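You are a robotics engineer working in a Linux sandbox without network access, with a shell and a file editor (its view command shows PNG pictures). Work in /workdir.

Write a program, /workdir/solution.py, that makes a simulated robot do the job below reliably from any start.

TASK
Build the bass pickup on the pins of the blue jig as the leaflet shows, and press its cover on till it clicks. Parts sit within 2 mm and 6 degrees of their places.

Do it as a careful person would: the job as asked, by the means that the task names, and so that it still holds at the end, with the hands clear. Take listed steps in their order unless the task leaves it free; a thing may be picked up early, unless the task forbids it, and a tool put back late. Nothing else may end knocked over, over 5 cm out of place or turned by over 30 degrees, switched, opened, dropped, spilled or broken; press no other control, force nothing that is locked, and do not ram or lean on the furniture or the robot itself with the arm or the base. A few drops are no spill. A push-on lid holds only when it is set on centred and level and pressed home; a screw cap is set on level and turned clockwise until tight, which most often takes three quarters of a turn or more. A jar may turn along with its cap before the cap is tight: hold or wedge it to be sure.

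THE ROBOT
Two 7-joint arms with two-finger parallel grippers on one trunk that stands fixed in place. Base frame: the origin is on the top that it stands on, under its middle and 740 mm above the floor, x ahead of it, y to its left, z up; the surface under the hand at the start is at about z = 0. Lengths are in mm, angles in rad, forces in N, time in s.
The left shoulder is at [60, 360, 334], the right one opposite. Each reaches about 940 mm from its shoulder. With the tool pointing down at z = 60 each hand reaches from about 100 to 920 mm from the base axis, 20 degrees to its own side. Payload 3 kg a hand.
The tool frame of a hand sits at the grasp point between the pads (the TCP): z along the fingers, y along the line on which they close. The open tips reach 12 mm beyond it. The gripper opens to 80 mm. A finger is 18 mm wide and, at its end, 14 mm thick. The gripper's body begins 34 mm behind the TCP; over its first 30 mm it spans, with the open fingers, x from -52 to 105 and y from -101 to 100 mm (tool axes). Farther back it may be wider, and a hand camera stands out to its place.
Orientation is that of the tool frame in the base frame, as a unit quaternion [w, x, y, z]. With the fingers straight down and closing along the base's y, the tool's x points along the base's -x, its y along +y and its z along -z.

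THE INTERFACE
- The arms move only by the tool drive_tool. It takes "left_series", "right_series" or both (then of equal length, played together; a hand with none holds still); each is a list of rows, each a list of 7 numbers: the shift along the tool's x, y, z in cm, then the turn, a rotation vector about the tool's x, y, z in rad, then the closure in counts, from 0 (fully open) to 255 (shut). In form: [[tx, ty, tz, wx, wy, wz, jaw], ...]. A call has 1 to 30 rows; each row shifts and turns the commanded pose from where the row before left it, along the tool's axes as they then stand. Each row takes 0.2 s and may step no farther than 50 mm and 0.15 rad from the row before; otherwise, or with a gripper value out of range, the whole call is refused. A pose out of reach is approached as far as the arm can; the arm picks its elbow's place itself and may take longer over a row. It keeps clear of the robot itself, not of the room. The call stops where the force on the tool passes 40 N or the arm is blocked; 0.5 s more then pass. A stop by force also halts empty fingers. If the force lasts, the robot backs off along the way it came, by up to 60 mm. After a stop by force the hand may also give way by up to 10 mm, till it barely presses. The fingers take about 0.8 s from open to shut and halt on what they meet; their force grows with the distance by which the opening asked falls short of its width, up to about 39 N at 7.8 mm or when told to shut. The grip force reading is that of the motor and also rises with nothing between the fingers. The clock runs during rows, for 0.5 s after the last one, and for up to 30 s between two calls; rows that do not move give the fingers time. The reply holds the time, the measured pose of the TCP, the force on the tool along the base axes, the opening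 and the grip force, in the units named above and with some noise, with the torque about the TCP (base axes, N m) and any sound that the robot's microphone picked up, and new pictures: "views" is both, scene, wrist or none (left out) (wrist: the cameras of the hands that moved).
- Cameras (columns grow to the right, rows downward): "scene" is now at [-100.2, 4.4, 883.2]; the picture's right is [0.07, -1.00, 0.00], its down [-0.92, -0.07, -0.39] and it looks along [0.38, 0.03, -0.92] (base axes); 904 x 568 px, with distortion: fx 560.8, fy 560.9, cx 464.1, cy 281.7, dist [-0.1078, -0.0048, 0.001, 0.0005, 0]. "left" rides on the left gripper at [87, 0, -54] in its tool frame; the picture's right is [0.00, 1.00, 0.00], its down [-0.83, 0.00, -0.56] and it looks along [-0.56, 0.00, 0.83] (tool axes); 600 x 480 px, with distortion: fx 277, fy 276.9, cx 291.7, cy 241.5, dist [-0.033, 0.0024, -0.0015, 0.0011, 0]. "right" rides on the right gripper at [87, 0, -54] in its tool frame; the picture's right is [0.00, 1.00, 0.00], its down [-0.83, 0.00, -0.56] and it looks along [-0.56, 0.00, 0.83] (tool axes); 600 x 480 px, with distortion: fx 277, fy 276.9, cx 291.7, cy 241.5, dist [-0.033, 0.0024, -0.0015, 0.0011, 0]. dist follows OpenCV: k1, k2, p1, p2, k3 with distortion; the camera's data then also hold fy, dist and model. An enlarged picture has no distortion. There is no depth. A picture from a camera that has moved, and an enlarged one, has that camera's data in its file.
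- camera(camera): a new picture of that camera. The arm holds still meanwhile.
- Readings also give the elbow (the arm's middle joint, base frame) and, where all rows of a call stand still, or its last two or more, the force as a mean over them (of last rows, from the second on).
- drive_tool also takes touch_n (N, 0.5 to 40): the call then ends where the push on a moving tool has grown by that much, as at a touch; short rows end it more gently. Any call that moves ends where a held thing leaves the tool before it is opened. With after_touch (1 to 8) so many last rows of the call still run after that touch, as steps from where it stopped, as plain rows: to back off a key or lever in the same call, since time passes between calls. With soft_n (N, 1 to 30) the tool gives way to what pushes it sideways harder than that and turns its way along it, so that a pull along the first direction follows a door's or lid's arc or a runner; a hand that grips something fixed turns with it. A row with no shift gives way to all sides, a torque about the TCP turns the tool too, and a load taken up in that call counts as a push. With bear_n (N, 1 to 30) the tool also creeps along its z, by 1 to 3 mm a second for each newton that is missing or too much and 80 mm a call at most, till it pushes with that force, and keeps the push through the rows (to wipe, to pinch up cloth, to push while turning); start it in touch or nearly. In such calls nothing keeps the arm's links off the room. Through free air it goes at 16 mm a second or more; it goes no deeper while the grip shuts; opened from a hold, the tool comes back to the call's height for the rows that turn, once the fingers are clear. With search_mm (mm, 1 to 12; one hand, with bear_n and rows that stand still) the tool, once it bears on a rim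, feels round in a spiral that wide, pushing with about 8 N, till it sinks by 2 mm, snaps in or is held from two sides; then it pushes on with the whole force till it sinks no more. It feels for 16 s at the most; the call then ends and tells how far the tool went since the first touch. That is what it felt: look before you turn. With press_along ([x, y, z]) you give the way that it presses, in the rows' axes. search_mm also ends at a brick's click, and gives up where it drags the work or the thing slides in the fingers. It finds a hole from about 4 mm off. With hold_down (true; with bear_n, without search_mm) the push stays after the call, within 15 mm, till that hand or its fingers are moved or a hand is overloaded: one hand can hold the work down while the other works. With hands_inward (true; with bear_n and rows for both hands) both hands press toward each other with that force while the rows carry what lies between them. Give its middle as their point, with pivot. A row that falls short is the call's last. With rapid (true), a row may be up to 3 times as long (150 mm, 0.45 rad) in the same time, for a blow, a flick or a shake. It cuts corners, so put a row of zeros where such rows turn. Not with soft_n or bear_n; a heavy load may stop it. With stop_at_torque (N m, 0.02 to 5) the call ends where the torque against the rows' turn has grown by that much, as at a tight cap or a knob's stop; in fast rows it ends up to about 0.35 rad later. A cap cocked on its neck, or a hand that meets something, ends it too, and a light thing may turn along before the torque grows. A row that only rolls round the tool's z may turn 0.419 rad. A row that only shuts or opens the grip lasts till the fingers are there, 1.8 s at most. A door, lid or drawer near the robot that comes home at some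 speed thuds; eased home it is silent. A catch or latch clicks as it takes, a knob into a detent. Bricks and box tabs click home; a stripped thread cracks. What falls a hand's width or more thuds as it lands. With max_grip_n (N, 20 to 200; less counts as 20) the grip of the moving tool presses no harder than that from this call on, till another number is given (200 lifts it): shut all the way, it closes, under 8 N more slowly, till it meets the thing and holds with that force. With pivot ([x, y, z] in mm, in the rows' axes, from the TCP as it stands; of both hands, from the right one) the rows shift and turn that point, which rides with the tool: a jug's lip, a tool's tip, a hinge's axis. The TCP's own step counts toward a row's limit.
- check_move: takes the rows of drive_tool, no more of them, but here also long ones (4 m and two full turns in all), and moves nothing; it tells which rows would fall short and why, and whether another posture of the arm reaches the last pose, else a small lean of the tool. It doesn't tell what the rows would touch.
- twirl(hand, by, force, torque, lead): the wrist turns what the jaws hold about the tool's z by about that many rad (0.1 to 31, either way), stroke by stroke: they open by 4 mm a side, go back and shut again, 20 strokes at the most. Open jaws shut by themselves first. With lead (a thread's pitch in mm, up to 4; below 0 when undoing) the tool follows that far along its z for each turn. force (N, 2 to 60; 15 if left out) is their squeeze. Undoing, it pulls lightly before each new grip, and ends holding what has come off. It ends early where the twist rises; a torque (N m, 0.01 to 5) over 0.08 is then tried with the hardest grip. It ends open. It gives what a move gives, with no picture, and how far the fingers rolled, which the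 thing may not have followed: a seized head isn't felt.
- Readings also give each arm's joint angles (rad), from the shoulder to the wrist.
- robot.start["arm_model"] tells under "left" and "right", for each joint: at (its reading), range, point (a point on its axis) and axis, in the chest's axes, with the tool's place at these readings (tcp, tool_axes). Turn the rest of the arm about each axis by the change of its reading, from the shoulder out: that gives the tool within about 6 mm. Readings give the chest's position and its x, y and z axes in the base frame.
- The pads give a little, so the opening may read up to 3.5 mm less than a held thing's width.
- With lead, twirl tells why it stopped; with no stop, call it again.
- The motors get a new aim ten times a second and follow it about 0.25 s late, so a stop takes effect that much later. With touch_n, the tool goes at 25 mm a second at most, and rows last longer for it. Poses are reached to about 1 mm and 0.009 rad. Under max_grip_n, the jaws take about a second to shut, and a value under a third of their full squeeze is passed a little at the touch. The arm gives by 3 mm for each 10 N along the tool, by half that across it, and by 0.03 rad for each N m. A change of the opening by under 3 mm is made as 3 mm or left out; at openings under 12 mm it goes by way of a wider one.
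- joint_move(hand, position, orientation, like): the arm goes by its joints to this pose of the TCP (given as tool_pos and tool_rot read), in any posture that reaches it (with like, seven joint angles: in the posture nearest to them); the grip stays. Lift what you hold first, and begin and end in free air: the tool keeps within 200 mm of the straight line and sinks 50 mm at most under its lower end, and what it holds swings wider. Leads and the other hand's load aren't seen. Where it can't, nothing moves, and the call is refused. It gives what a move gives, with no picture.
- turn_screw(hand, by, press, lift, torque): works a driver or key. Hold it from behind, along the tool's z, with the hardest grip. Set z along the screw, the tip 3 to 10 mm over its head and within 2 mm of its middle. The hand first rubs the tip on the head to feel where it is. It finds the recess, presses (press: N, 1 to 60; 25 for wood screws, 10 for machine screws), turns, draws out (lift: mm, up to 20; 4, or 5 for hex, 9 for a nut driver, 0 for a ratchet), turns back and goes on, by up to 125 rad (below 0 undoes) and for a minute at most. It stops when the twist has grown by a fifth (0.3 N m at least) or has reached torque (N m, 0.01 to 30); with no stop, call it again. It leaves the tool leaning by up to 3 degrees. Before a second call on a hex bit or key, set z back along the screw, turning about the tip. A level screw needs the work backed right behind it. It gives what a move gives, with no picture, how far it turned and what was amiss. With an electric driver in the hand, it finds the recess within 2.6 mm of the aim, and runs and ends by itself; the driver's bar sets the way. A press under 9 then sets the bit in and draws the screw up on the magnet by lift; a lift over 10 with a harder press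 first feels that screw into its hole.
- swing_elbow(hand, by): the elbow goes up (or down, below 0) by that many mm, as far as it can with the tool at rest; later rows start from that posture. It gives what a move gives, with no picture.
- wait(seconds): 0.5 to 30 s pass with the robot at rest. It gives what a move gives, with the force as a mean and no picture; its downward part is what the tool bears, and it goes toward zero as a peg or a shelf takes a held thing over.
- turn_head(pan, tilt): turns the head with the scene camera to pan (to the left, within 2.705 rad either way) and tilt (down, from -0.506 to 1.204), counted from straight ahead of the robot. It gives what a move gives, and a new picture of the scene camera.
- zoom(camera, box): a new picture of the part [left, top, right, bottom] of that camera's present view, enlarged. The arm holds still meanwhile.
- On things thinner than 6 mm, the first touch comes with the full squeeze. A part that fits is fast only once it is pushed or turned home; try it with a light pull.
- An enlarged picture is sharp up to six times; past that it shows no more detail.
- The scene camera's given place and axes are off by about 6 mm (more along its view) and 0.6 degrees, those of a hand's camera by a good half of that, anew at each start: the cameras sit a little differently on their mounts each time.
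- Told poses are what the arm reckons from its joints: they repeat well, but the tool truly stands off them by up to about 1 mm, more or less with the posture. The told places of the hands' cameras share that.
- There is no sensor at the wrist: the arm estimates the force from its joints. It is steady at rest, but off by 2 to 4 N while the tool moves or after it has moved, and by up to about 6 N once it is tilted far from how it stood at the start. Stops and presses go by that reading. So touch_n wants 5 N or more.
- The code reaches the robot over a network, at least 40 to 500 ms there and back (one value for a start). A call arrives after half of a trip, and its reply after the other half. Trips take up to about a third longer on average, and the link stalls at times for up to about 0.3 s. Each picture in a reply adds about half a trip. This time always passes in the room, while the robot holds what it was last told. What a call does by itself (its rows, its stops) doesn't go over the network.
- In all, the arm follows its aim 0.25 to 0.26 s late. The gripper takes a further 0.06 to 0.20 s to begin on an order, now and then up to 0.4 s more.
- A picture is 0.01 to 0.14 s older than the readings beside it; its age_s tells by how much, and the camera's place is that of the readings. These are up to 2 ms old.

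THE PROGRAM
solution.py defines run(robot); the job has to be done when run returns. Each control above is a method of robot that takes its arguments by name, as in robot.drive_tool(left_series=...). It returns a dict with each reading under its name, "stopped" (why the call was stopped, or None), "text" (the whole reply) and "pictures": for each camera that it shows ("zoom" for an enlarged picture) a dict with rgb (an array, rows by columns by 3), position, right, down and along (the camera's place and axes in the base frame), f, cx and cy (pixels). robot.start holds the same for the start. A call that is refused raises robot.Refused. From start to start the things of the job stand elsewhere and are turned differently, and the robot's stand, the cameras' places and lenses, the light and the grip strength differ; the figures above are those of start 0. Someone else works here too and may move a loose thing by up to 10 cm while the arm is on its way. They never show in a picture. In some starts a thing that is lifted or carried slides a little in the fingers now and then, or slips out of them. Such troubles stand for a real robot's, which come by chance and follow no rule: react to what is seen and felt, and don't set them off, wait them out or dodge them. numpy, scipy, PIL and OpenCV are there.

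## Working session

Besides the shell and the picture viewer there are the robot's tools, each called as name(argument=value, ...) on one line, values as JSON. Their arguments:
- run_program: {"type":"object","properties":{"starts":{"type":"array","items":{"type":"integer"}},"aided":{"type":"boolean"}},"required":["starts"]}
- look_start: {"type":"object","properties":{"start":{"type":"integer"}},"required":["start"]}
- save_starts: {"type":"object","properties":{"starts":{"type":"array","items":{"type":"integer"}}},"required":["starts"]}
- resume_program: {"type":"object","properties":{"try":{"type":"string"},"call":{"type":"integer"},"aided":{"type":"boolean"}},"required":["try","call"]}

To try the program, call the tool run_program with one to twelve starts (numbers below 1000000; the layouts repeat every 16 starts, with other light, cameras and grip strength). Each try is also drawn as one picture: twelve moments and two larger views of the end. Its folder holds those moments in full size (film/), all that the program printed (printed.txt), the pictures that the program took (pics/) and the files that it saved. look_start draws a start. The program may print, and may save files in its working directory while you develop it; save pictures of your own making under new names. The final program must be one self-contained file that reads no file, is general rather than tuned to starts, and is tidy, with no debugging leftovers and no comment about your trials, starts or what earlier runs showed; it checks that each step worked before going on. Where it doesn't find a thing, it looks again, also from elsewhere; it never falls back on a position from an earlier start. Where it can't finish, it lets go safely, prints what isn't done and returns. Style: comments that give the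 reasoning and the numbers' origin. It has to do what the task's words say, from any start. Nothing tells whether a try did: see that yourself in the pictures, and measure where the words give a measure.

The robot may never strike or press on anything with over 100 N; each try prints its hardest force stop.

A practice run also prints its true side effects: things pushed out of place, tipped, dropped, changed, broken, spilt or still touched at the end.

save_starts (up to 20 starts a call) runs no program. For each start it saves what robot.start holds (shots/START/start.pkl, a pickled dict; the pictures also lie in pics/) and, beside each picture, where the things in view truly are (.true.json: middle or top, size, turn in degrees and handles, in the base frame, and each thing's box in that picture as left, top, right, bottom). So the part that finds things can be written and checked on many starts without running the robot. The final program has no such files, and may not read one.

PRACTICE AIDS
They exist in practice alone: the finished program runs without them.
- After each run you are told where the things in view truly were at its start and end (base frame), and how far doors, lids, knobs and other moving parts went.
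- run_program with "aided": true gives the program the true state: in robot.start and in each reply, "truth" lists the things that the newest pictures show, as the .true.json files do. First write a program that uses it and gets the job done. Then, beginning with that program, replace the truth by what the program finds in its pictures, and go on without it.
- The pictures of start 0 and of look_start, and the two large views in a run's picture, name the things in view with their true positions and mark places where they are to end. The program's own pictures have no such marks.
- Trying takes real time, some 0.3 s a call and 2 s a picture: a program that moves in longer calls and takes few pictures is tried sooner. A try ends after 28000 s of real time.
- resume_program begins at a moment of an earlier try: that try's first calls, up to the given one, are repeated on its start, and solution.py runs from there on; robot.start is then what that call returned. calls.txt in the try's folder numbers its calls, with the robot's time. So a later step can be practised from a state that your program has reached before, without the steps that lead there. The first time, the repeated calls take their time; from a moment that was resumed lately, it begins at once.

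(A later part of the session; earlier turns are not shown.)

View /workdir/runs/063_start246/film.png

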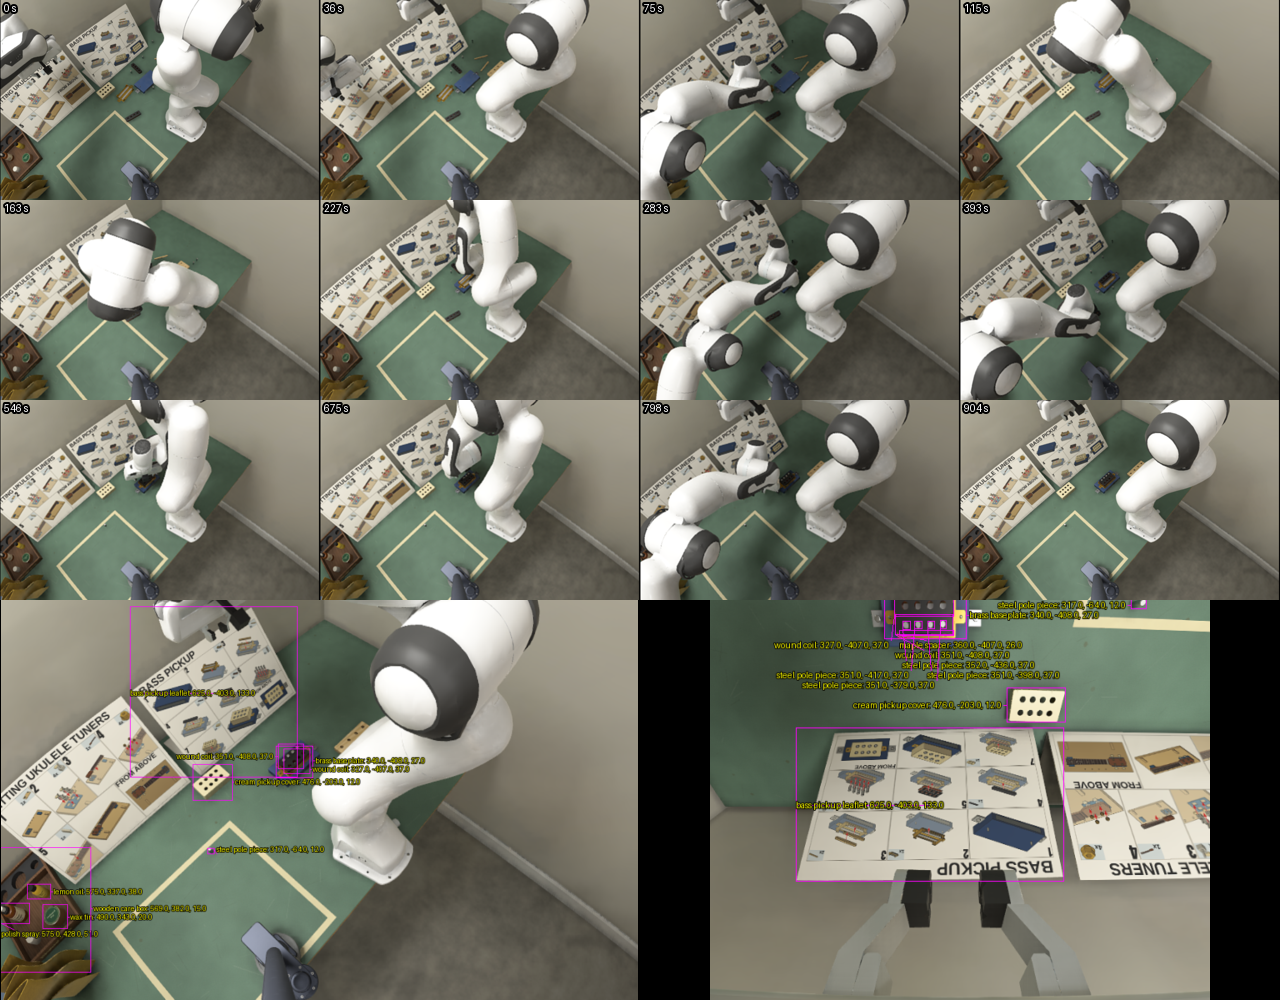

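```bash
cd /workdir && sed -n 1150,1984p solution.py
```

```text
Move = namedtuple("Move", "cost thing grip arm posture goal seated", defaults=[False])
# The width that the pads meet, and where along a part they may. Only the baseplate's end posts
# are high enough to grip.
GRIPS = {PLATE: (52.4, (38, -38)), SPACER: (6.8, (0, 20, -20, 37, -37)),
         MAGNET: (13.2, (0, 20, -20, 35, -35)), COIL: (23.7, (0, 19, -19, 32, -32)),
         POLE: (9.4, (0, 3.5, -3.5, 5.5, -5.5)), COVER: (57.2, (0, 20, -20, 38, -38))}
# The leans, in degrees, between which the gripper's body keeps off the table while its tips are on it.
LOW, STEEP = -33, 51
LEANS = (0, 15, -15, 30, -28, 45, STEEP, 55, 60, 65)      # the last three serve high on a pole
# From where a hand faces a thing's long side, in degrees round it.
SQUARE, ASLANT = (90, 270), (55, 125, 235, 305)
EASY = 2.0                                # the most that an easy grip costs; a leaning one costs 1 more
PRESS = 2.5                               # mm of the arm's give, which are about 8 N


def fingertips(ground, yaw, offset, tips, lean):
    """The tool's pose with the fingertips' lowest edge tips mm over a level pose, and offset mm
    from it on the side away from the camera. A leaning pad grips near its low corner."""
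    corner = -np.clip(lean / (30 * DEG), -1, 1) * 6
    height = tips + (9 - abs(corner)) * abs(np.sin(lean))
    return ground @ flat(0, 0, yaw) @ hand_pose((offset, 0, height), 0, lean) @ pose((-corner, 0, -TIP))


def hand_gaps(tools, solids):
    """A quick test of the gripper's body alone: its gap to the robot's fixed parts, or 0 where it
    comes too near to those or to the room."""
    balls = np.array([np.c_[apply(tool, LINKS[6][:, :3]), LINKS[6][:, 3]] for tool in tools])
    own = gaps(balls, KEEP_OFF)
    return own * (own > LEAST_GAP) * (solids.ball_gaps(balls) > 3)


class Planner:
    """Finds the next move for a part: straight to its seat if an upright grip serves at both
    ends, else first to an open spot, carried or, where no grip fits, dragged."""

    def __init__(self, room, arms):
        self.room, self.arms = room, arms
        self.spots = np.zeros((0, 2))     # where the table was seen to be bare
        self.failed = []                  # tool poses at which something went wrong
        self.ghosts = []                  # things that a close look did not bear out

    def doubted(self, thing):
        return sum(ghost.shape is thing.shape and apart(ghost.at, thing.at) < 12 for ghost in self.ghosts)

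    def failures_at(self, thing):
        return sum(apart(tool, pose(thing.middle)) < 10 + thing.shape.size[0] / 2 for tool in self.failed)

    def penalty(self, tool):
        """A cost that steers away from failed poses: it halves within 6 mm or 0.3 rad of one."""
        return sum(2.5 / (1 + (apart(tool, failed) / 6) ** 2 + (between(tool, failed)[3:] ** 2).sum() / 0.3 ** 2)
                   for failed in self.failed if apart(tool, failed) < 40)

    def grips(self, thing, heights, offsets, leans, yaws=(0, 180)):
        """The grips that have room, best first."""
        shape, ground, solids, found = thing.shape, thing.ground, self.room.solids(thing), []
        standing_pole, lying_pole = (shape is POLE and thing.upright == up for up in (True, False))
        if standing_pole:
            # Any side will do; close by another thing or the robot, only those in line with that.
            near = min((t for t in self.room.things if t.shape is not POLE),
                       key=lambda t: Solids([t.body]).box_gaps(thing.at, POLE.boxes)[0])
            away = off_column(ground)
            line, step = (np.arctan2(*away[::-1]), 7.5) if np.linalg.norm(away) < 135 else (yaw_of(near.at), 22.5)
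            ground, yaws = flat(*ground[:2, 3], line, ground[2, 3]), np.arange(0, 360, step)
        for offset, tips, lean in itertools.product(offsets, heights, leans):
            tool = fingertips(LEVEL, 0, offset, tips, lean * DEG)
            # 5 mm of a pole's axis have to lie between the pads, 1.5 mm in from their edges.
            x, _, z = apply(inverse(tool), np.outer(np.arange(0.8, 23), (0, 0, 1))).T
            if standing_pole and ((abs(x) < 7.5) & (z < TIP - 1.5)).sum() < 5:
                continue
            tools = [ground @ flat(0, 0, yaw * DEG) @ tool for yaw in yaws]
            for yaw, tool, own in zip(yaws, tools, hand_gaps(tools, solids)):
                # A lying pole may be taken by its ends, or askew: the closing pads turn it.
                end_on, askew = lying_pole and 45 < yaw % 180 < 135, lying_pole and yaw % 90 > 0
                width = GRIPS[shape][0] if thing.upright or lying_pole and not end_on else shape.size[2]
                # The fingers come down 1.5 to 4 mm wide of each side.
                down, span = [shifted(tool, z=z) for z in (0, 10, 20)] if own else [], width + 3 + 8 * askew
                # Over its axis, only a lying pole's flat ends give a hold.
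                holds = end_on or not lying_pole or tips < width / 2
                gap = own and holds and solids.box_gaps(down, finger_boxes(width, span)).min()
                if gap > 1:
                    # A part that reaches toward the camera is seen better.
                    bias = (abs(offset) - offset / 3) / shape.size[0] + abs(lean * DEG) + 0.2 * max(5 - gap, 0)
                    bias += 0.03 * (tips - min(heights)) + end_on + askew + squeeze(own) / 2 + self.penalty(tool)
                    found.append(Grip(bias, tool, width, span + min(2 * (gap - 1), 5)))
        return sorted(found, key=lambda grip: grip.bias)

    def reach(self, arm, tool, solids):
        """The posture above a tool pose from which the arm gets down to it, and its cost. A
        camera that leans low starts from higher up, where it sees distances well."""
        found = arm.best_postures([tool, shifted(tool, z=HOVER + 110 * max(-tool[2, 0], 0))], solids)
        return (found[0][1], found[1]) if found else (None, np.inf)

    def best_move(self, thing, grips, goals):
        """The cheapest move by either arm, or None. goals(move, hold) gives a further cost and a
        pose for the thing when it is held so."""
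        solids, moves, best, least = self.room.solids(thing), [], None, np.inf
        for grip, arm in itertools.product(grips[:600], self.arms):
            posture, cost = self.reach(arm, grip.tool, solids) if len(moves) < 32 else (None, 0)
            if posture is not None:
                cost += grip.bias + 0.25 * min(abs(posture - arm.joints).max(), 2) + 0.3 * arm.parked
                moves.append(Move(cost, thing, grip, arm, posture, None))
        for move in sorted(moves, key=lambda m: m.cost):
            if move.cost < least:
                extra, goal = goals(move, inverse(move.grip.tool) @ thing.at)
                cost = np.inf if goal is None else move.cost + extra
                if cost < least and move.arm.may_reach(move.posture, move.grip.tool):
                    best, least = move._replace(goal=goal, cost=cost), cost
        return best

    def seat_grips(self, thing, seat):
        return self.grips(thing, [seat.tips], seat.offsets, [0])

    def to_seat(self, thing, seat):
        """A move by an upright grip straight to the seat."""
        solids, known = self.room.solids(thing), {}
        # What the better arm pays at the seat is paid in any case; only the rest is worth a detour.
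        tools = [fingertips(seat.at, yaw, seat.offsets[0], seat.tips + seat.entry / 2, 0) for yaw in (0, np.pi)]
        easiest = min(5, *(self.reach(arm, tool, solids)[1] for arm in self.arms for tool in tools))

        def goals(move, hold):
            # Every part fits either way round, and a pole with any turn about its axis.
            spun = yaw_of(hand_pose((0, 0, 0), 0) @ hold) if thing.shape is POLE else 0
            ways = []
            for yaw in (0, np.pi):
                goal = seat.at @ flat(0, 0, yaw + spun)
                tool = goal @ inverse(hold)
                key = move.arm, *np.round(tool[:3], 1).ravel()
                if key not in known:
                    known[key] = self.reach(move.arm, shifted(tool, z=seat.entry / 2), solids)
                above, cost = known[key]
                if above is not None:
                    extra = 1.5 * max(cost - easiest, 0) + 0.1 * abs(above - move.posture).max()
                    ways.append((extra + self.penalty(tool), goal))
            return min(ways, key=lambda way: way[0], default=(0, None))

        move = thing.upright and self.best_move(thing, self.seat_grips(thing, seat), goals)
        return move and move._replace(seated=True)

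    def open_spot(self, arm, posture, thing, hold, rest, serves=lambda goal: True):
        """A pose for a held thing, resting as given on an open spot that this arm reaches, and one
        that serves() accepts; or None."""
        solids = self.room.solids(thing)
        balls = np.c_[self.spots, np.tile((5, thing.shape.size.max() / 2), (len(self.spots), 1))]
        room = self.room.solids(thing, floor=-200).ball_gaps(balls[:, None])
        # Both arms work best midway between the robot and the leaflets.
        x, y = self.spots.T
        awkward = np.hypot(x - 310, y - 0.2 * arm.model.shoulder[1]) + np.maximum(x - 350, 0)
        order = np.argsort(awkward + 6 * np.maximum(40 - room, 0))
        for spot in self.spots[order[room[order] > 20]][:90:3]:
            ways = []
            for yaw in np.arange(0, 360, 30) * DEG:
                goal = flat(*spot, yaw) @ rest
                tools = [goal @ inverse(hold)]
                if abs(rest[2, 2]) < 0.7:     # a pole that is put down lying has to be stood up from there
                    tools.append(fingertips(flat(*spot, yaw), 0, 5, 1, STEEP * DEG))
                if hand_gaps(tools, solids).all() and solids.box_gaps(tools, finger_boxes(0, 30)).min() > 3:
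                    postures, costs = zip(*(self.reach(arm, tool, solids) for tool in tools))
                    if np.isfinite(sum(costs)):
                        cost = sum(costs) + 0.1 * abs(postures[0] - posture).max() + self.penalty(tools[0])
                        ways.append((cost, goal))
            for _, goal in sorted(ways, key=lambda way: way[0]):
                if serves(goal):
                    return goal
        return None

    def carried(self, thing, seat=None):
        """A move by any grip to an open spot; for a seat, to one from where it is easier to get to."""
        start, known = thing.at, {}

        def onward(at):
            key = *np.round(at[:2, 3]), round(yaw_of(at) / DEG) % 180 * (thing.shape is not POLE)
            if key not in known:
                thing.at = at
                move, thing.at = self.to_seat(thing, seat), start
                known[key] = move.cost if move else np.inf
            return known[key]

        def serves(goal):
            return not (seat and thing.upright) or onward(goal) < max(onward(start) - 2, EASY)

        def goals(move, hold):
            return 0, self.open_spot(move.arm, move.posture, thing, hold, thing.rest, serves)

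        heights, yaws = [3.5], (0, 180)
        if thing.shape is POLE:
            # At 5.5 mm the fingertips clear the jig's tabs.
            heights = [8, 12, 15] if thing.upright else [1.5, 3, 5.5]
            yaws = [yaw + askew for yaw in (0, 90, 180, 270) for askew in (0, 22, -22)]
        elif thing.perched:
            heights = np.arange(3.5, thing.shape.size[2 if thing.upright else 1] - 2, 2)
        elif not thing.upright:
            return None
        return self.best_move(thing, self.grips(thing, heights, GRIPS[thing.shape][1], LEANS, yaws), goals)

    def stood_up(self, thing, _=None):
        """Taken at one end of the hand's lean and set down at the other, a lying pole is 6 degrees
        from upright; it rights itself from up to 17."""
        def goals(move, hold):
            turned = hand_pose((0, 0, 0), 0, LOW * DEG) @ hold
            low_end = apply(turned, [(0, 0, 0), (0, 0, POLE.size[2])])
            x, y, z = low_end[low_end[:, 2].argmin()]
            return 0, self.open_spot(move.arm, move.posture, thing, hold, shifted(turned, -x, -y, 0.4 - z))

        if thing.shape is POLE and not (thing.upright or thing.perched):
            return self.best_move(thing, self.grips(thing, [1], [5], [STEEP]), goals)

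    def dragged(self, thing, seat):
        """A move that slides a part with the shut fingertips to where a grip fits. That takes the
        gripper's short side, not its long one, near whatever was in the way. The tips push from
        behind or, where they have no room, press on the top. Pressed at the far edge of its top,
        a part that stands on its narrow side tips over on the way."""
        if thing.shape in (POLE, PLATE):
            return None
        solids, start, grips = self.room.solids(thing), thing.at, []
        ground = flat(*thing.middle[:2], yaw_of(start))
        side = apply(inverse(ground), thing.corners())[:, 1].max()
        top = thing.middle[2] + thing.shape.size[2 if thing.upright else 1] / 2
        # As (lean, offset, whether on top). 6 mm down its side, a leaning finger's face lies about
        # as far from its pad's point. On top, an upright finger stands 5 mm forward, off whatever
        # is behind the part; one that leans by 25 degrees has its low edge 3.6 mm before that point.
        ways = [(lean, side + 11.5 + 0.1 * lean, False) for lean in (0, -8, -16, -25)]
        ways += [(lean, 0 if lean else -5, True) for lean in (0, -8, -16, -25)]
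        if not thing.upright:
            ways = [(-25, 5 - side, True)]
        for yaw, (lean, offset, on_top) in itertools.product(SQUARE, ways):
            tool = fingertips(ground, yaw * DEG, offset, top if on_top else top - 6, lean * DEG)
            gap = hand_gaps([tool], solids)[0] and solids.box_gaps(tool, finger_boxes(0))[0]
            if gap > 1:
                grips.append(Grip(0.04 * abs(lean) + 1.5 * on_top + self.penalty(tool), tool, 0, 0, PRESS * on_top))
        tight = min(solids.box_gaps(shifted(start, z=3), thing.shape.boxes)[0] - 0.5, 4)

        def goals(move, hold):
            spread = 90 if move.grip.press and thing.upright else 30
            slides = itertools.product(range(25, 160, 15), range(-spread, spread + 1, 15))
            for far, way in sorted(slides, key=lambda slide: slide[0] + 0.3 * abs(slide[1])):
                step = far * flat(0, 0, yaw_of(move.grip.tool) + way * DEG)[:2, 0]
                path = [shifted(start, *(step * share)) for share in np.linspace(0, 1, far // 6)]
                tools = [at @ inverse(hold) for at in path]
                if (solids.box_gaps([shifted(at, z=3) for at in path], thing.shape.boxes).min() > tight
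                        and solids.box_gaps(tools, finger_boxes(0)).min() > 1 and hand_gaps(tools, solids).all()):
                    # It may lag behind the fingers, so a grip has to fit 10 mm short of the end, too.
                    fits = True
                    for thing.at in (shifted(ground, *step), shifted(ground, *step - 10 * unit(step))):
< truncated lines 244-531 >
...2)
            if support < 0.8:
                raised = best_fit(thing.shape, [goal @ way for way in caught], 2 * doubt, [view], hiders, 2.0)
                at, support = raised if raised[1] > support + 0.08 else (at, support)
            if support > 0.55:
                thing.at = at
                sits = apart(at, goal) < 1.8 and abs(thing.corners() - thing.corners(goal))[:, 2].max() < 2
            if sits and support > 0.75:
                break
        if not sits:
            thing.exact = False
            self.room.fallen[thing.shape] = thing.at
        if sits is None and not thing.fitted:
            self.room.lose(thing)
        elif not sits and support < 0.8:
            # So weak a match may be with the baseplate's own long edges.
            self.planner.ghosts.append(thing)
        return bool(sits)


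# ---------------------------------------------------------------- the job
# Where to try again when a part meets a rim: mm along and across it, about its play in the seat.
NUDGES = ((0, 0), (0, 0), (0.7, 0), (-0.7, 0), (0, 0.5), (0, -0.5), (1.4, 0), (-1.4, 0))
# How far onto a spacer's top a pad's edge presses to tip it. Its rounding takes up 2 mm; from
# 3.5 mm on, the spacer slides.
OVERLAPS = (2.5, 2.5, 2.0, 3.0, 2.5, 1.5, 2.2, 2.8)
PLAY = 5.0                                # mm that the fingers open to let go in a seat
ROUNDS = 20                               # of moves and setbacks for one step


class Unfinished(Exception):
    """A step failed in every round."""


def on_its_side(opening):
    """Only its width tells a spacer that lies on its side: 7.8 mm reads as 6.5, and 6.8 as 5.5."""
    return 6 < opening < 8


def tipping(grip, side, overlap):
    """The tool's poses that tip a spacer off its side, from a grip on it and 16 mm open. It is
    nearly square, so a push only slides it. Instead, one pad's edge presses 1.2 mm onto the far
    edge of its top and follows that edge round. The hand is rolled, to keep off the near edge."""
    edge = pose((0, 8 * side, TIP))
    spot = flat(*grip[:2, 3], yaw_of(grip) + np.pi) @ hand_pose((0, 0, 0), 0)
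    return [spot @ pose((0, side * (ahead - overlap), -height), (side * 17 * DEG, 0, 0)) @ inverse(edge)
            for ahead, height in ((4, 10.3), (4, 6.3), (8.9, 5.6), (11.9, 3.5))]


class Job:
    """Builds the pickup part by part, with one arm at a time."""

    def __init__(self, robot):
        self.robot, self.room, readings = robot, Room(), dict(robot.start)
        self.arms = [Arm(robot, side, self.room, readings) for side in ("right", "left")]
        self.arms[0].other, self.arms[1].other = self.arms[::-1]
        self.planner = Planner(self.room, self.arms)
        self.eyes = Eyes(robot, self.room, self.arms, self.planner)
        self.stale = True                 # the table has to be looked over before the next move

    def build(self):
        """The leaflet's steps. The places follow from the parts' sizes."""
        # Until the leaflets are seen, the hands keep out of the room that they may take.
        self.room.fixtures = [(LEVEL, np.array([[(450, -900, 0), (900, 900, 270)]]), 0)]
        for arm in self.arms:
            self.insist(f"setting up the {arm.side} arm", self.set_up, arm)
        jig = self.insist("finding the jig", self.eyes.find_jig)
        plate = self.fit_part(Seat(PLATE, jig, (0, 0, 19.3), entry=9, tips=4, offsets=[-38]))
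        for side in SIDES:
            self.fit_part(Seat(SPACER, plate, (0, side * 20.95, 1.9), entry=12.5, tips=3.6, offsets=[0, 20, -20]))
        self.fit_part(Seat(MAGNET, plate, (0, 0, 1.9), entry=12.5, tips=5, offsets=[0, 20, -20]))
        # One finger of the second coil comes down over the first, so that coil is held higher.
        coils = [self.fit_part(Seat(COIL, plate, (0, -ROW_Y, 9.8), entry=4.6, tips=6, offsets=[0, 19, -19])),
                 self.fit_part(Seat(COIL, plate, (0, ROW_Y, 9.8), entry=13, tips=10, offsets=[0, 19, -19]))]
        for coil, x in itertools.product(coils, POLE_XS):
            self.fit_part(Seat(POLE, coil, (x, 0, -5), entry=18, tips=17, offsets=GRIPS[POLE][1]))
        seat = Seat(COVER, plate, (0, 0, 1.9), entry=27, tips=8, offsets=[0])
        self.insist("checking the cover", self.eyes.check_seat, self.fit_part(seat), seat)

    def insist(self, what, step, *details):
        """Repeat a step till it gives a result, from cleared hands after each setback."""
        troubled = False
        for _ in range(ROUNDS):
            try:
                if troubled:
                    self.clear_hands()
                troubled, result = False, step(*details)
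                if result:
                    return result
            except (Setback, self.robot.Refused) as why:
                print(f"{what}: {why}")
                troubled = self.stale = True
        raise Unfinished(what)

    def set_up(self, arm):
        arm.drive((shifted(arm.aim, z=max(0, 350 - arm.aim[2, 3])), 40))
        arm.travel(PARKED)
        self.eyes.calibrate(arm)
        return True

    def fit_part(self, seat):
        thing = self.insist(f"fitting the {seat.shape.name}", self.make_move, seat)
        print(f"the {seat.shape.name} is fitted")
        return thing

    def make_move(self, seat):
        """One move toward filling a seat. Gives the part once it sits there."""
        if self.stale:
            self.eyes.survey(COUNTS)
            self.stale = False
        move = self.planner.next_move(seat)
        try:
            move = self.approach(move, seat)
            (self.take if move.grip.width else self.drag)(move)
            if move.arm.held:
                return self.insert(move, seat) if move.seated else self.put_down(move.arm, move.goal)
            if move.seated and not move.grip.width:
                return self.confirm(move.thing, seat)
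        except Setback:
            self.planner.failed.append(move.grip.tool)
            raise

    # ---- getting hold of a part
    def approach(self, move, seat):
        """Bring a hand over a part and look at it, till the best move starts from right there."""
        for _ in range(5):
            arm, last = move.arm, move
            arm.other.travel(PARKED)
            arm.set_opening(80)
            arm.travel(move.posture)
            self.eyes.examine(arm, move.thing)
            move = self.planner.next_move(seat)
            if move.thing is last.thing and move.arm is arm:
                arm.travel(move.posture)
                return move
        raise Setback("each look changes the plan")

    def come_down(self, move):
        """Lower the fingers from the hover to the grip, feeling for anything in their way."""
        arm, tool = move.arm, move.grip.tool
        arm.opening = move.grip.opening
        arm.drive((shifted(tool, z=HOVER), 10), (shifted(tool, z=HOVER), 10))
        if not arm.can_drive(tool):
            raise Setback("the arm cannot get down to it")
        arm.drive((shifted(tool, z=6), 5), (tool, 3), touch_n=8)
        if np.linalg.norm(between(tool, arm.tool)[:3]) > (4 if move.thing.perched else 2):
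            raise Setback("the fingers met something on their way down")

    def take(self, move):
        arm, thing = move.arm, move.thing
        self.come_down(move)
        arm.set_opening(0)
        if thing.shape is SPACER and not thing.perched and apart(arm.aim, thing.at) < 5:
            self.tip_over(arm, thing)
        # The pads give, so the opening reads up to 3.5 mm less than the width.
        if not -3.5 < arm.width - move.grip.width < 1.5:
            why = Setback(f"the fingers closed to {arm.width} mm, which is not the {thing.shape.name}")
            arm.set_opening(max(move.grip.opening, arm.width + 5))
            self.eyes.disbelieve(thing)
            raise why
        arm.take_up(thing)
        arm.rise()
        if thing.shape is SPACER and on_its_side(arm.width):
            raise Setback("the spacer is on its side, with no room to tip it over")

    def tip_over(self, arm, thing):
        """Get a spacer that the fingers have closed on off its side, if the hand has room."""
        grip, solids = arm.aim, self.room.solids(thing)
        for overlap in OVERLAPS:
            strokes = [tipping(grip, side, overlap) for side in SIDES]
            strokes = [stroke for stroke in strokes if hand_gaps(stroke, solids).all()
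                       and solids.box_gaps(stroke, finger_boxes(16)).min() > 0]
            if not (on_its_side(arm.width) and strokes and solids.box_gaps(grip, finger_boxes(0, 34))[0] > 0
                    and arm.can_drive(*strokes[0])):
                return
            over, start, *rest = strokes[0]
            arm.set_opening(16)
            arm.drive((shifted(grip, z=9), 3), (over, 3), (over, 3))
            # The arm follows its aim to about 1 mm, which is all that the overlap allows.
            start, *rest = (shifted(at, *(over - arm.tool)[:3, 3]) for at in (start, *rest))
            arm.drive((start, 1.5), (start, 1), (start, 1), *[(at, 0.8) for at in rest], touch_n=20)
            arm.opening = 34
            arm.drive((shifted(arm.aim, z=8), 3), (shifted(grip, z=9), 3))
            arm.drive((grip, 2), touch_n=15)
            arm.set_opening(0)

    def drag(self, move):
        arm = move.arm
        self.come_down(move)
        start = shifted(move.grip.tool, z=-move.grip.press)
        end = move.goal @ inverse(move.thing.at) @ start
        reply = arm.drive((start, 1), (end, 4), touch_n=20)
        # The tips draw back first, so that they do not lift the part's edge.
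        arm.drive((shifted(arm.aim, *unit(start[:2, 3] - end[:2, 3]) * 3 * (not move.grip.press)), 2))
        arm.rise()
        # Whether the part came along shows only in a new look; if not, the next try differs.
        self.planner.failed.append(move.grip.tool)
        self.room.lose(move.thing)
        self.stale = True
        if reply["stopped"]:
            raise Setback("the drag was stopped")

    # ---- getting rid of it
    def carry(self, arm, goal):
        """Bring the held part to HOVER mm over a pose. The hand may sit 2 mm lower on the part than
        was planned, so it is let that much nearer to the table."""
        posture, _ = self.planner.reach(arm, goal @ inverse(arm.hold), self.room.solids(arm.held, floor=-4.5))
        if posture is None:
            raise Setback("the arm cannot bring it there")
        arm.travel(posture)

    def put_down(self, arm, goal):
        thing = arm.held
        self.carry(arm, goal)
        tool = goal @ inverse(arm.hold)
        arm.drive((shifted(tool, z=8), 5), (shifted(tool, z=-0.7), 1.5), touch_n=8)
        arm.let_go(12)
        arm.rise()
        stands = thing.shape is POLE and abs(goal[2, 2]) > 0.7
        thing.at, thing.exact, thing.perched = flat(*thing.middle[:2]) if stands else goal, False, False

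    def lower(self, move, seat):
        """Lower the held part into its seat, as far as the fingers have room."""
        arm, thing, base = move.arm, move.thing, seat.base
        place = inverse(base.at) @ move.goal
        self.carry(arm, shifted(move.goal, z=seat.entry / 2))
        for nudge in NUDGES:
            self.eyes.check_hold(arm)
            self.eyes.check_base(arm, base)
            goal = base.at @ flat(*nudge) @ place
            tool, heights = goal @ inverse(arm.hold), np.arange(0, seat.entry, 0.25)
            room = self.room.solids(thing).box_gaps([shifted(tool, z=z) for z in heights],
                                                    finger_boxes(move.grip.width, move.grip.width + PLAY))
            low = heights[np.argmax(room > min(0.4, room.max() - 0.01))]
            over = shifted(tool, z=seat.entry + 4)
            if arm.drive((shifted(over, z=12), 5), (over, 4), touch_n=12)["stopped"]:
                raise Setback(f"something is in the way of the {thing.shape.name}")
            # The arm follows its aim to about 1 mm, and the seats have less play: aim off by as much.
            tool = shifted(tool, *np.clip(over - arm.tool, -2, 2)[:2, 3])
            arm.drive((shifted(tool, z=seat.entry + 2), 1.5), (shifted(tool, z=low), 1.5), touch_n=12)
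            short = thing.at[2, 3] - goal[2, 3] - low
            if thing.shape is COVER and short < 4.5:
                # Press, then ease off. The commanded pose stays as deep as the arm gave (about 13 mm
                # at 28 N), so the opened fingers would otherwise spring down onto the jig.
                for push in (28, 5):
                    arm.drive(*[(arm.aim, 1)] * 12, bear_n=push)
            if arm.clicked if thing.shape is COVER else short < 1.6:
                return
            arm.rise()
        raise Setback(f"the {thing.shape.name} does not go in")

    def insert(self, move, seat):
        arm, thing = move.arm, move.thing
        try:
            self.lower(move, seat)
            arm.let_go(PLAY)
        except Setback:
            # A part that slips out right over its seat may well have fallen into it.
            if arm.held or thing.shape is COVER or apart(thing.at, move.goal) > 5:
                raise
        self.insist("lifting the hand", arm.rise)
        return self.confirm(thing, seat)

    def confirm(self, thing, seat):
        if thing not in self.room.things:
            self.room.things.append(thing)
        # A cover that has clicked is never taken again: the pickup would come off the jig with it.
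        thing.fitted = thing.shape is COVER or self.eyes.check_seat(thing, seat)
        if not thing.fitted:
            raise Setback(f"the {thing.shape.name} does not sit at its place")
        return thing

    def clear_hands(self):
        """Lift the hands away, and put what they hold on an open spot, or else back where it was."""
        for arm in self.arms:
            if arm.tool[2, 3] < 90:
                arm.rise()
            if arm.held:
                goal = self.planner.open_spot(arm, arm.joints, arm.held, arm.hold, arm.rest)
                self.put_down(arm, arm.source @ arm.hold if goal is None else goal)
        for arm in self.arms:
            arm.travel(PARKED)

    def give_up(self):
        """Where the hands cannot be cleared, they lower what they hold till it touches, and let go."""
        for arm in self.arms:
            with contextlib.suppress(Setback, self.robot.Refused):
                if arm.held:
                    arm.drive((shifted(arm.aim, z=-arm.held.corners()[:, 2].min()), 5), touch_n=8)
                    arm.let_go(12)
                    arm.rise()


def run(robot):
    job = Job(robot)
    try:
        job.build()
        print("the pickup is built and its cover has clicked")
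    except Unfinished as step:
        print(f"not done: {step}, and the steps after it")
    try:
        job.insist("clearing the hands", lambda: job.clear_hands() or True)
    except Unfinished as step:
        job.give_up()
        print(f"not done: {step}")
```

```bash
cd /workdir && sed -n 1393,1500p solution.py; echo ......; grep -n "no clear way" solution.py; grep -n "def check_seat" solution.py; sed -n '/def check_seat/,/return bool(sits)/p' solution.py
```

```text
                        fits = fits and self.seat_grips(thing, seat)
                    thing.at = start
                    if fits and move.arm.best_postures(tools[::3], solids):
                        return 0, path[-1]
            return 0, None

        return self.best_move(thing, sorted(grips, key=lambda grip: grip.bias), goals)

    def coaxed(self, thing, seat):
        """A part that has caught on a rim of its seat leans away from that rim. The shut
        fingertips press on its top and slide it 3 mm that way."""
        if thing.shape in (POLE, PLATE) or not thing.upright or apart(thing.at, seat.at) > 4:
            return None
        _, width, height = thing.shape.size
        top = thing.middle[2] + height / 2 + abs(thing.at[2, :2]) @ (14.5, min(9, width / 2))
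        tools = [fingertips(flat(*thing.middle[:2], yaw_of(thing.at)), yaw * DEG, 0, top, 0) for yaw in SQUARE]
        move = self.best_move(thing, [Grip(self.penalty(tool), tool, 0, 0, PRESS) for tool in tools],
                              lambda *_: (0, shifted(thing.at, *3 * unit(thing.at[:2, 2]))))
        return move and move._replace(seated=True)

    def glanced(self, thing, _=None):
        """A move that only brings a camera over a part: seen from close by, it may offer a grip."""
        ground = flat(*thing.middle[:2], 0, thing.corners()[:, 2].max())
        grips = [Grip(abs(lean), fingertips(ground, yaw * DEG, 20, 10, lean), 0, 0)
                 for lean in (0, STEEP * DEG) for yaw in range(0, 360, 30)]
        return not thing.exact and self.best_move(thing, grips, lambda *_: (0, thing.at))

    def next_move(self, seat):
        """The next move toward getting a part onto this seat."""
        # The nearest go first, which clears the way to the others; those that gave trouble last.
        things = sorted(self.room.loose(seat.shape),
                        key=lambda t: apart(t.at, seat.base.at) + 1000 * (self.failures_at(t) + self.doubted(t)))
        if not things:
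            raise Setback(f"no loose {seat.shape.name} is in sight")
        # One that has fallen on the jig is in the way of the others.
        things = [t for t in things if t.perched and t.middle[2] > JIG.size[2] and not self.doubted(t)] or things
        for thing in things:
            # A dear move is weighed against detours.
            moves = []
            for detour, way in ((0, self.coaxed), (0, self.to_seat), (-1, self.stood_up), (2, self.carried),
                                (3, self.dragged), (50, self.glanced)):
                move = all(cost > EASY + detour for cost, _ in moves) and way(thing, seat)
                if move:
                    moves.append((move.cost + detour, move))
            if moves:
                return min(moves, key=lambda priced: priced[0])[1]
        # Nothing gets at any of them: clear away what lies round the first.
        for thing in sorted(self.room.loose(*GRIPS), key=lambda t: apart(t.at, things[0].at)):
            gap = apart(thing.at, things[0].at)
            move = thing not in things and gap < 150 and self.carried(thing)
            if move and apart(move.goal, things[0].at) > gap + 30:
                return move
        raise Setback(f"no grip fits the {seat.shape.name}")


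# ---------------------------------------------------------------- keeping track of the room
# What lies about, big things first: what is found hides and rules out what is looked for later.
COUNTS = {JIG: 1, BLOCK: 1, COVER: 1, PLATE: 1, COIL: 2, MAGNET: 1, SPACER: 2, POLE: 8}
TABLE = (-20, -1000), (680, 520)


def patch(xs, ys):
    """The corners of a rectangle on the table."""
    return np.array([(x, y, 0) for x in xs for y in ys], float)


class Eyes:
    """Keeps the room up to date: roughly by the scene camera, finely by the hands' cameras."""

    def __init__(self, robot, room, arms, planner):
        self.robot, self.room, self.arms, self.planner = robot, room, arms, planner
        self.scene = np.eye(4)            # from the told scene camera to the true one, in plan
        self.doubt = 25.0                 # 6 mm and 0.6 degrees, twice over, seen from 900 mm
        lens = robot.start["pictures"]["scene"]
        eye, along = np.array(lens["position"]), np.array(lens["along"])
        self.centre = (eye - along * eye[2] / along[2])[:2]   # of the work: where the head looks

    def calibrate(self, arm):
        """Find where the hand's camera truly sits, from how it sees its own open fingers."""
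        fingers = OpenFingers()
        points = fingers.outline(None)[0]
        views = [arm.look(apply(arm.tool, points[points[:, 1] * side > 0]), 9) for side in SIDES]
        for view in views:
            view.pose, view.eye, view.fingers = CAMERA, CAMERA[:3, 3], ()
        # Its told place is off by about 2 mm across its view and 5 mm along it: search five times that.
        guesses = [np.mean([sweep(fingers, pose(along * CAMERA[:3, 2]), view, [], 12, 0) for view in views], 0)
                   for along in np.arange(-24, 25, 3)]
        at, support = best_fit(fingers, guesses, (4, 4, 4, 0.35, 0.35, 0.35), views, (), 1.2)
        if support < 0.6:
            raise Setback(f"the {arm.side} camera does not make out its fingers")
        arm.mount = inverse(CAMERA) @ inverse(at) @ CAMERA

    # ---- from afar
    def scene_view(self, points=None):
        lens = self.robot.start["pictures"]["scene"]
        size, centre = np.array(lens["rgb"].shape[1::-1]), np.array([lens["cx"], lens["cy"]])
        low, high = size * 0, size
        if points is not None:
            ray = (View(lens, self.scene @ told_camera(lens)).pixels(points) - centre) / lens["f"]
            bend = lens["dist"][0] * np.minimum((ray ** 2).sum(1, keepdims=True), 1.5)
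            uv = centre + ray * lens["f"] * (1 + bend)
            low, high = np.clip(uv.min(0), 0, size - 60), np.clip(uv.max(0), 60, size)
        picture = self.robot.zoom(camera="scene", box=[*low.tolist(), *high.tolist()])["pictures"]["zoom"]
        return View(picture, self.scene @ told_camera(picture))

    def map(self, views):
        arms = [np.hstack(arm.model.spheres(arm.joints))[0] for arm in self.arms]
        return Map(views, *TABLE, self.centre, np.vstack([MAST[MAST[:, 2] < 400], BASES, *arms]))
......
1071:        raise Setback("no clear way for the arm")
1667:    def check_seat(self, thing, seat):
    def check_seat(self, thing, seat):
        """Measure a part that was let go over its place, and again from elsewhere if that leaves a
        doubt. Whether it sits there: a rim that it may have caught on lifts one side by 3 mm or more."""
        thing.at, thing.perched, sits = seat.at, True, None
        doubt = np.array((0.3, 0.3, 2, 1, 1, 0.01) if thing.shape is POLE else (0.6, 0.3, 1.5, 0.5, 2, 0.3))
        caught = [pose((0, 0, z)) for z in np.arange(0, seat.entry + 2, 2)]
        caught += [pose((0, side, 1.5), (side * 3 / thing.shape.size[1], 0, 0)) for side in SIDES]
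        for yaws in (SQUARE + ASLANT, ASLANT):
            arm = self.view_from_side(seat.base, 15, yaws)
            self.check_base(arm, seat.base)
            goal = seat.at
            view = arm.look(np.vstack([thing.corners(goal @ way) for way in caught]), 5)
            hiders = self.room.hiders(thing)
            at, support = fit(thing.shape, goal, doubt, [view], hiders, 1.2)
            if support < 0.8:
                raised = best_fit(thing.shape, [goal @ way for way in caught], 2 * doubt, [view], hiders, 2.0)
                at, support = raised if raised[1] > support + 0.08 else (at, support)
            if support > 0.55:
                thing.at = at
                sits = apart(at, goal) < 1.8 and abs(thing.corners() - thing.corners(goal))[:, 2].max() < 2
            if sits and support > 0.75:
                break
        if not sits:
            thing.exact = False
            self.room.fallen[thing.shape] = thing.at
        if sits is None and not thing.fitted:
            self.room.lose(thing)
        elif not sits and support < 0.8:
            # So weak a match may be with the baseplate's own long edges.
            self.planner.ghosts.append(thing)
        return bool(sits)
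```

```bash
cd /workdir && sed -n '/    def travel/,/^    def [a-z_]*(self.*$/p' solution.py | head -90; echo ......; sed -n 1500,1662p solution.py; sed -n 330,376p runs/063_start246/calls.txt | cut -c1-60 | paste - - - -; ls runs/063_start246/pics | tail -260 | head -70 | paste - - - - -
```

```text
    def travel(self, goal):
        """Go to a posture by the joints. joint_move knows nothing of the room and picks its own
        way, so it gets short pieces of a checked route."""
        refused = []
        for attempt in range(8):
            if abs(goal - self.joints).max() < 0.03:
                return
            for node in self.route(goal, refused):
                start = self.joints
                pieces = np.linspace(start, node, int((abs(node - start) / STRIDES).max()) + 2)[1:]
                if not all(self.stride(piece, wary=attempt < 5) for piece in pieces):
                    refused.append(np.r_[start, node])
                    break
            if abs(between(self.aim, self.model.tool(goal))).max() < 0.01:
                # joint_move answers while the arm is still up to 1.5 mm from rest.
                self.note(self.robot.wait(seconds=0.5))
                return
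        raise Setback("the robot finds no way there")

    def stride(self, joints, wary):
......
        return Map(views, *TABLE, self.centre, np.vstack([MAST[MAST[:, 2] < 400], BASES, *arms]))

    def maps(self):
        """The table as the scene camera sees it; then, for what the arms' bases hide from that
        one, as each hand sees it when it looks back at its base, and when it looks ahead."""
        for arm in self.arms:
            arm.travel(PARKED)
        tiles = [patch(xs, self.centre[1] + np.array(ys))
                 for xs in ((-10, 320), (280, 610)) for ys in ((-540, -30), (-110, 400))]
        table = self.map([self.scene_view(points) for points in tiles + [None]])
        self.room.fixtures = [(at, boxes, doubt + self.doubt) for at, boxes, doubt in table.fixtures()]
        self.planner.spots = table.spots()
        yield table
        back, ahead = (-np.pi, [(-20, 230), (190, 440)]), (0, [(350, 620)])
        for (turn, bands), arm in itertools.product((back, ahead), self.arms):
            arm.set_opening(80)
            arm.travel(PARKED + np.eye(7)[6] * turn)
            views = [arm.look(patch(xs, arm.model.shoulder[1] + np.array(ys)), 0)
                     for xs in bands for ys in ((-350, -90), (-130, 130), (90, 350))]
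            table = self.map(views)
            arm.travel(PARKED)
            yield table

    def survey(self, counts):
        """Find the loose things anew. One that a close look did not bear out is kept as something
        to steer round, but the search goes on as if it were missing."""
        before, tables = self.room.things, []
        things = [t for t in before if t.perched or t.fitted]

        def missing():
            return {shape: count - sum(t.shape is shape and not self.planner.doubted(t) for t in things)
                    for shape, count in counts.items()}

        for table in self.maps():
            self.planner.ghosts = [ghost for ghost in self.planner.ghosts if not table.is_bare(ghost)]
            wanted = missing()
            for thing in self.planner.ghosts:
                wanted[thing.shape] += wanted[thing.shape] > 0
            things += table.find(wanted, things)
            # What is not made out stays where it was last seen, unless the table is bare there.
            for thing in before:
                gone = table.is_bare(thing) or any(map(thing.overlaps, things))
                if missing().get(thing.shape, 0) > 0 and not gone:
                    things.append(thing)
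            self.room.things, before = things, []
            if max(missing().values()) <= 0:
                break
            tables.append(table)
        for shape, start in self.room.fallen.items():
            sure = [t for t in things if t.shape is not shape or not self.planner.doubted(t)]
            ways = [way for table in tables if missing()[shape] > 0 for way in table.fallen(shape, start, sure)]
            if ways:
                best = max(ways, key=lambda way: way[0] - 0.3 * self.planner.doubted(way[1]))
                self.room.things = things = sure + [best[1]]
                self.planner.ghosts = [ghost for ghost in self.planner.ghosts if ghost.shape is not shape]
        # A part's own place is a spot, too, once it is lifted.
        own = [t.middle[:2] for t in self.room.loose(*GRIPS) if not t.perched]
        self.planner.spots = np.vstack([self.planner.spots, *own])

    def find_jig(self):
        """Find the jig and measure it by hand; the difference corrects the scene camera."""
        self.survey({JIG: 1})
        if not self.room.things:
            raise Setback("the jig is not in sight")
        jig = self.room.things[0]
        seen, arm = level(jig.at), self.view_from_side(jig, 60)
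        for radius in (40, 4):
            view = arm.look(jig.corners(), radius)
            if not jig.measure([view], [], radius, 3 * DEG):
                raise Setback("the jig does not show from close by")
        jig.fitted = True
        self.scene = shifted(level(jig.at), z=seen[2, 3] - jig.at[2, 3]) @ inverse(seen)
        self.centre, self.doubt = jig.at[:2, 3], 0.0
        return jig

    # ---- from close by
    def view_from_side(self, thing, tips, yaws=SQUARE + ASLANT):
        """Bring a hand over a thing with its camera beside it, where heights show best."""
        solids, ways = self.room.solids(), []
        for arm, yaw in itertools.product(self.arms, yaws):
            posture, cost = self.planner.reach(arm, fingertips(level(thing.at), yaw * DEG, -15, tips, 0), solids)
            if posture is not None:
                cost += 0.3 * abs(posture - arm.joints).max() + 2 * arm.parked + 2 * (yaw in ASLANT)
                ways.append((cost, arm, posture))
        if not ways:
            raise Setback("no hand gets a view of the jig")
        _, arm, posture = min(ways, key=lambda way: way[0])
        arm.other.travel(PARKED)
        arm.set_opening(80)
        arm.travel(posture)
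        return arm

    def disbelieve(self, thing):
        self.room.things.remove(thing)
        self.planner.ghosts.append(thing)

    def look_aside(self, arm, thing):
        """A further view, if the hand gets to a place for it. One alone does not tell how high a
        part lies on others; 45 mm across it, the sight lines to its long edges cross at 20 degrees."""
        solids, across = self.room.solids(), thing.ground[:2, 1]
        ways = [arm.best_postures([shifted(arm.tool, *45 * side * across, 15)], solids) for side in SIDES]
        if not any(ways):
            return []
        arm.travel(min(filter(None, ways), key=lambda way: way[1])[0][0])
        return [arm.look(thing.corners(), 30)]

    def examine(self, arm, thing):
        """Measure a loose thing from above it, and with it those round it."""
        views, rough, ways = [arm.look(thing.corners(), 30)], thing.middle, [thing]
        if thing.shape in self.room.fallen and not thing.exact:
            ways += ways_to_rest(thing, thing.eye, [t for t in self.room.things if t is not thing])
        if any(way.perched for way in ways):
            views += self.look_aside(arm, thing)
        for radius in (11, 25):
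            found = [way for way in ways if way.measure(views, self.room.hiders(thing), radius, 6 * DEG)]
            if found:
                break
        else:
            self.disbelieve(thing)
            raise Setback(f"the {thing.shape.name} is not where it was seen")
        # A pose that is free to rise and tilt matches a little better by that alone.
        best = max(found, key=lambda way: way.support - 0.05 * way.perched)
        thing.at, thing.perched = best.at, best.perched
        self.planner.ghosts = [ghost for ghost in self.planner.ghosts if apart(ghost.at, thing.at) > 12]
        error, thing.exact = (thing.middle - rough)[:2] * (not thing.exact), True
        near = [t for t in self.room.loose(*COUNTS) if not t.exact and apart(t.at, thing.at) < 60 + t.shape.size[0]]
        if near:
            view = arm.look(np.vstack([t.corners() for t in near]), 6)
        for other in near:
            other.at = shifted(other.at, *error * (np.hypot(*error) < 6))
            if view.shows(other.corners()).mean() > 0.7:
                other.exact = other.measure([view], self.room.hiders(other), 6, 3 * DEG)

    def check_hold(self, arm):
        """Measure the held part in the fingers. It can slide along the pads and turn between them."""
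        thing = arm.held
        view = arm.look(thing.corners(), 8)
        hiders = self.room.hiders(thing)
        # How far off it may be if it is as it was taken, and if it has slid.
        firm, loose = (((1.5, 1.5, 0.6, 1, 1, 0.01), (2, 2, 2, 3, 3, 0.01)) if thing.shape is POLE
                       else ((1.5, 1, 0.6, 1, 0.25, 1), (3, 1, 2, 1, 3, 1)))
        at, support = fit(thing.shape, view.tool @ arm.hold, firm, [view], hiders, 1.2)
        if support < 0.8:
            slides = itertools.product((0, -2.5, 2.5, -5, 5), (0, 2.5, 5), (0, -4, 4, -8, 8))
            guesses = [view.tool @ pose((x, 0, 8 + z), (0, turn * DEG, 0)) @ pose((0, 0, -8)) @ arm.hold
                       for x, z, turn in slides]
            slid = best_fit(thing.shape, guesses, loose, [view], hiders, 2.0)
            at, support = slid if slid[1] > support + 0.08 else (at, support)
        if support < 0.55:
            raise Setback(f"the {thing.shape.name} does not show in the fingers")
        arm.hold = inverse(view.tool) @ at
        thing.at = arm.tool @ arm.hold

    def check_base(self, arm, base):
        """Measure what a part goes on. All that sits on the jig moves with it, since the looks
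        differ by the errors of arm and camera."""
        view = arm.look(base.corners(), 6)
        hiders = self.room.hiders(base)
        guess = sweep(base.shape, level(base.at), view, hiders, 3, DEG)
        at, support = fit(base.shape, guess, (3, 3, 0.7, 0.2, 0.2, 2), [view], hiders, 0.8)
        if support < 0.55:
            raise Setback(f"the {base.shape.name} does not show on the jig")
        change = at @ inverse(base.at)
330 600.9 s drive_tool	331 602.9 s drive_tool	332 606.9 s joint_move	333 609.0 s joint_move
334 610.9 s joint_move	335 612.8 s joint_move	336 614.1 s joint_move	337 615.4 s wait
338 615.6 s zoom	339 616.2 s zoom	340 620.4 s joint_move	341 623.6 s joint_move
342 624.9 s wait	343 625.2 s zoom	344 627.8 s drive_tool	345 628.0 s check_move
346 630.6 s drive_tool	347 632.0 s drive_tool	348 633.9 s drive_tool	349 637.5 s joint_move
350 639.2 s joint_move	351 641.1 s joint_move	352 643.2 s joint_move	353 644.5 s wait
354 644.8 s zoom	355 645.3 s zoom	356 647.8 s drive_tool	357 651.4 s drive_tool
358 652.8 s drive_tool	359 654.6 s drive_tool	360 656.7 s drive_tool	361 659.1 s joint_move
362 661.8 s joint_move	363 664.4 s joint_move	364 666.2 s joint_move	365 668.0 s joint_move
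366 669.3 s wait	367 669.6 s zoom	368 670.1 s zoom	369 675.1 s check_move
370 675.4 s check_move	371 677.3 s joint_move	372 680.5 s joint_move	373 680.8 s check_move
374 685.2 s drive_tool	375 686.6 s wait	376 686.9 s zoom	
164_zoom.json	164_zoom.png	188_zoom.json	188_zoom.png	200_zoom.json
200_zoom.png	201_zoom.json	201_zoom.png	220_zoom.json	220_zoom.png
221_zoom.json	221_zoom.png	228_zoom.json	228_zoom.png	229_zoom.json
229_zoom.png	242_zoom.json	242_zoom.png	243_zoom.json	243_zoom.png
252_zoom.json	252_zoom.png	253_zoom.json	253_zoom.png	264_zoom.json
264_zoom.png	276_zoom.json	276_zoom.png	277_zoom.json	277_zoom.png
292_zoom.json	292_zoom.png	293_zoom.json	293_zoom.png	301_zoom.json
301_zoom.png	302_zoom.json	302_zoom.png	321_zoom.json	321_zoom.png
333_zoom.json	333_zoom.png	334_zoom.json	334_zoom.png	346_zoom.json
346_zoom.png	347_zoom.json	347_zoom.png	353_zoom.json	353_zoom.png
374_zoom.json	374_zoom.png	375_zoom.json	375_zoom.png	388_zoom.json
388_zoom.png	389_zoom.json	389_zoom.png	393_zoom.json	393_zoom.png
405_zoom.json	405_zoom.png	406_zoom.json	406_zoom.png	418_zoom.json
418_zoom.png	419_zoom.json	419_zoom.png	428_zoom.json	428_zoom.png
```

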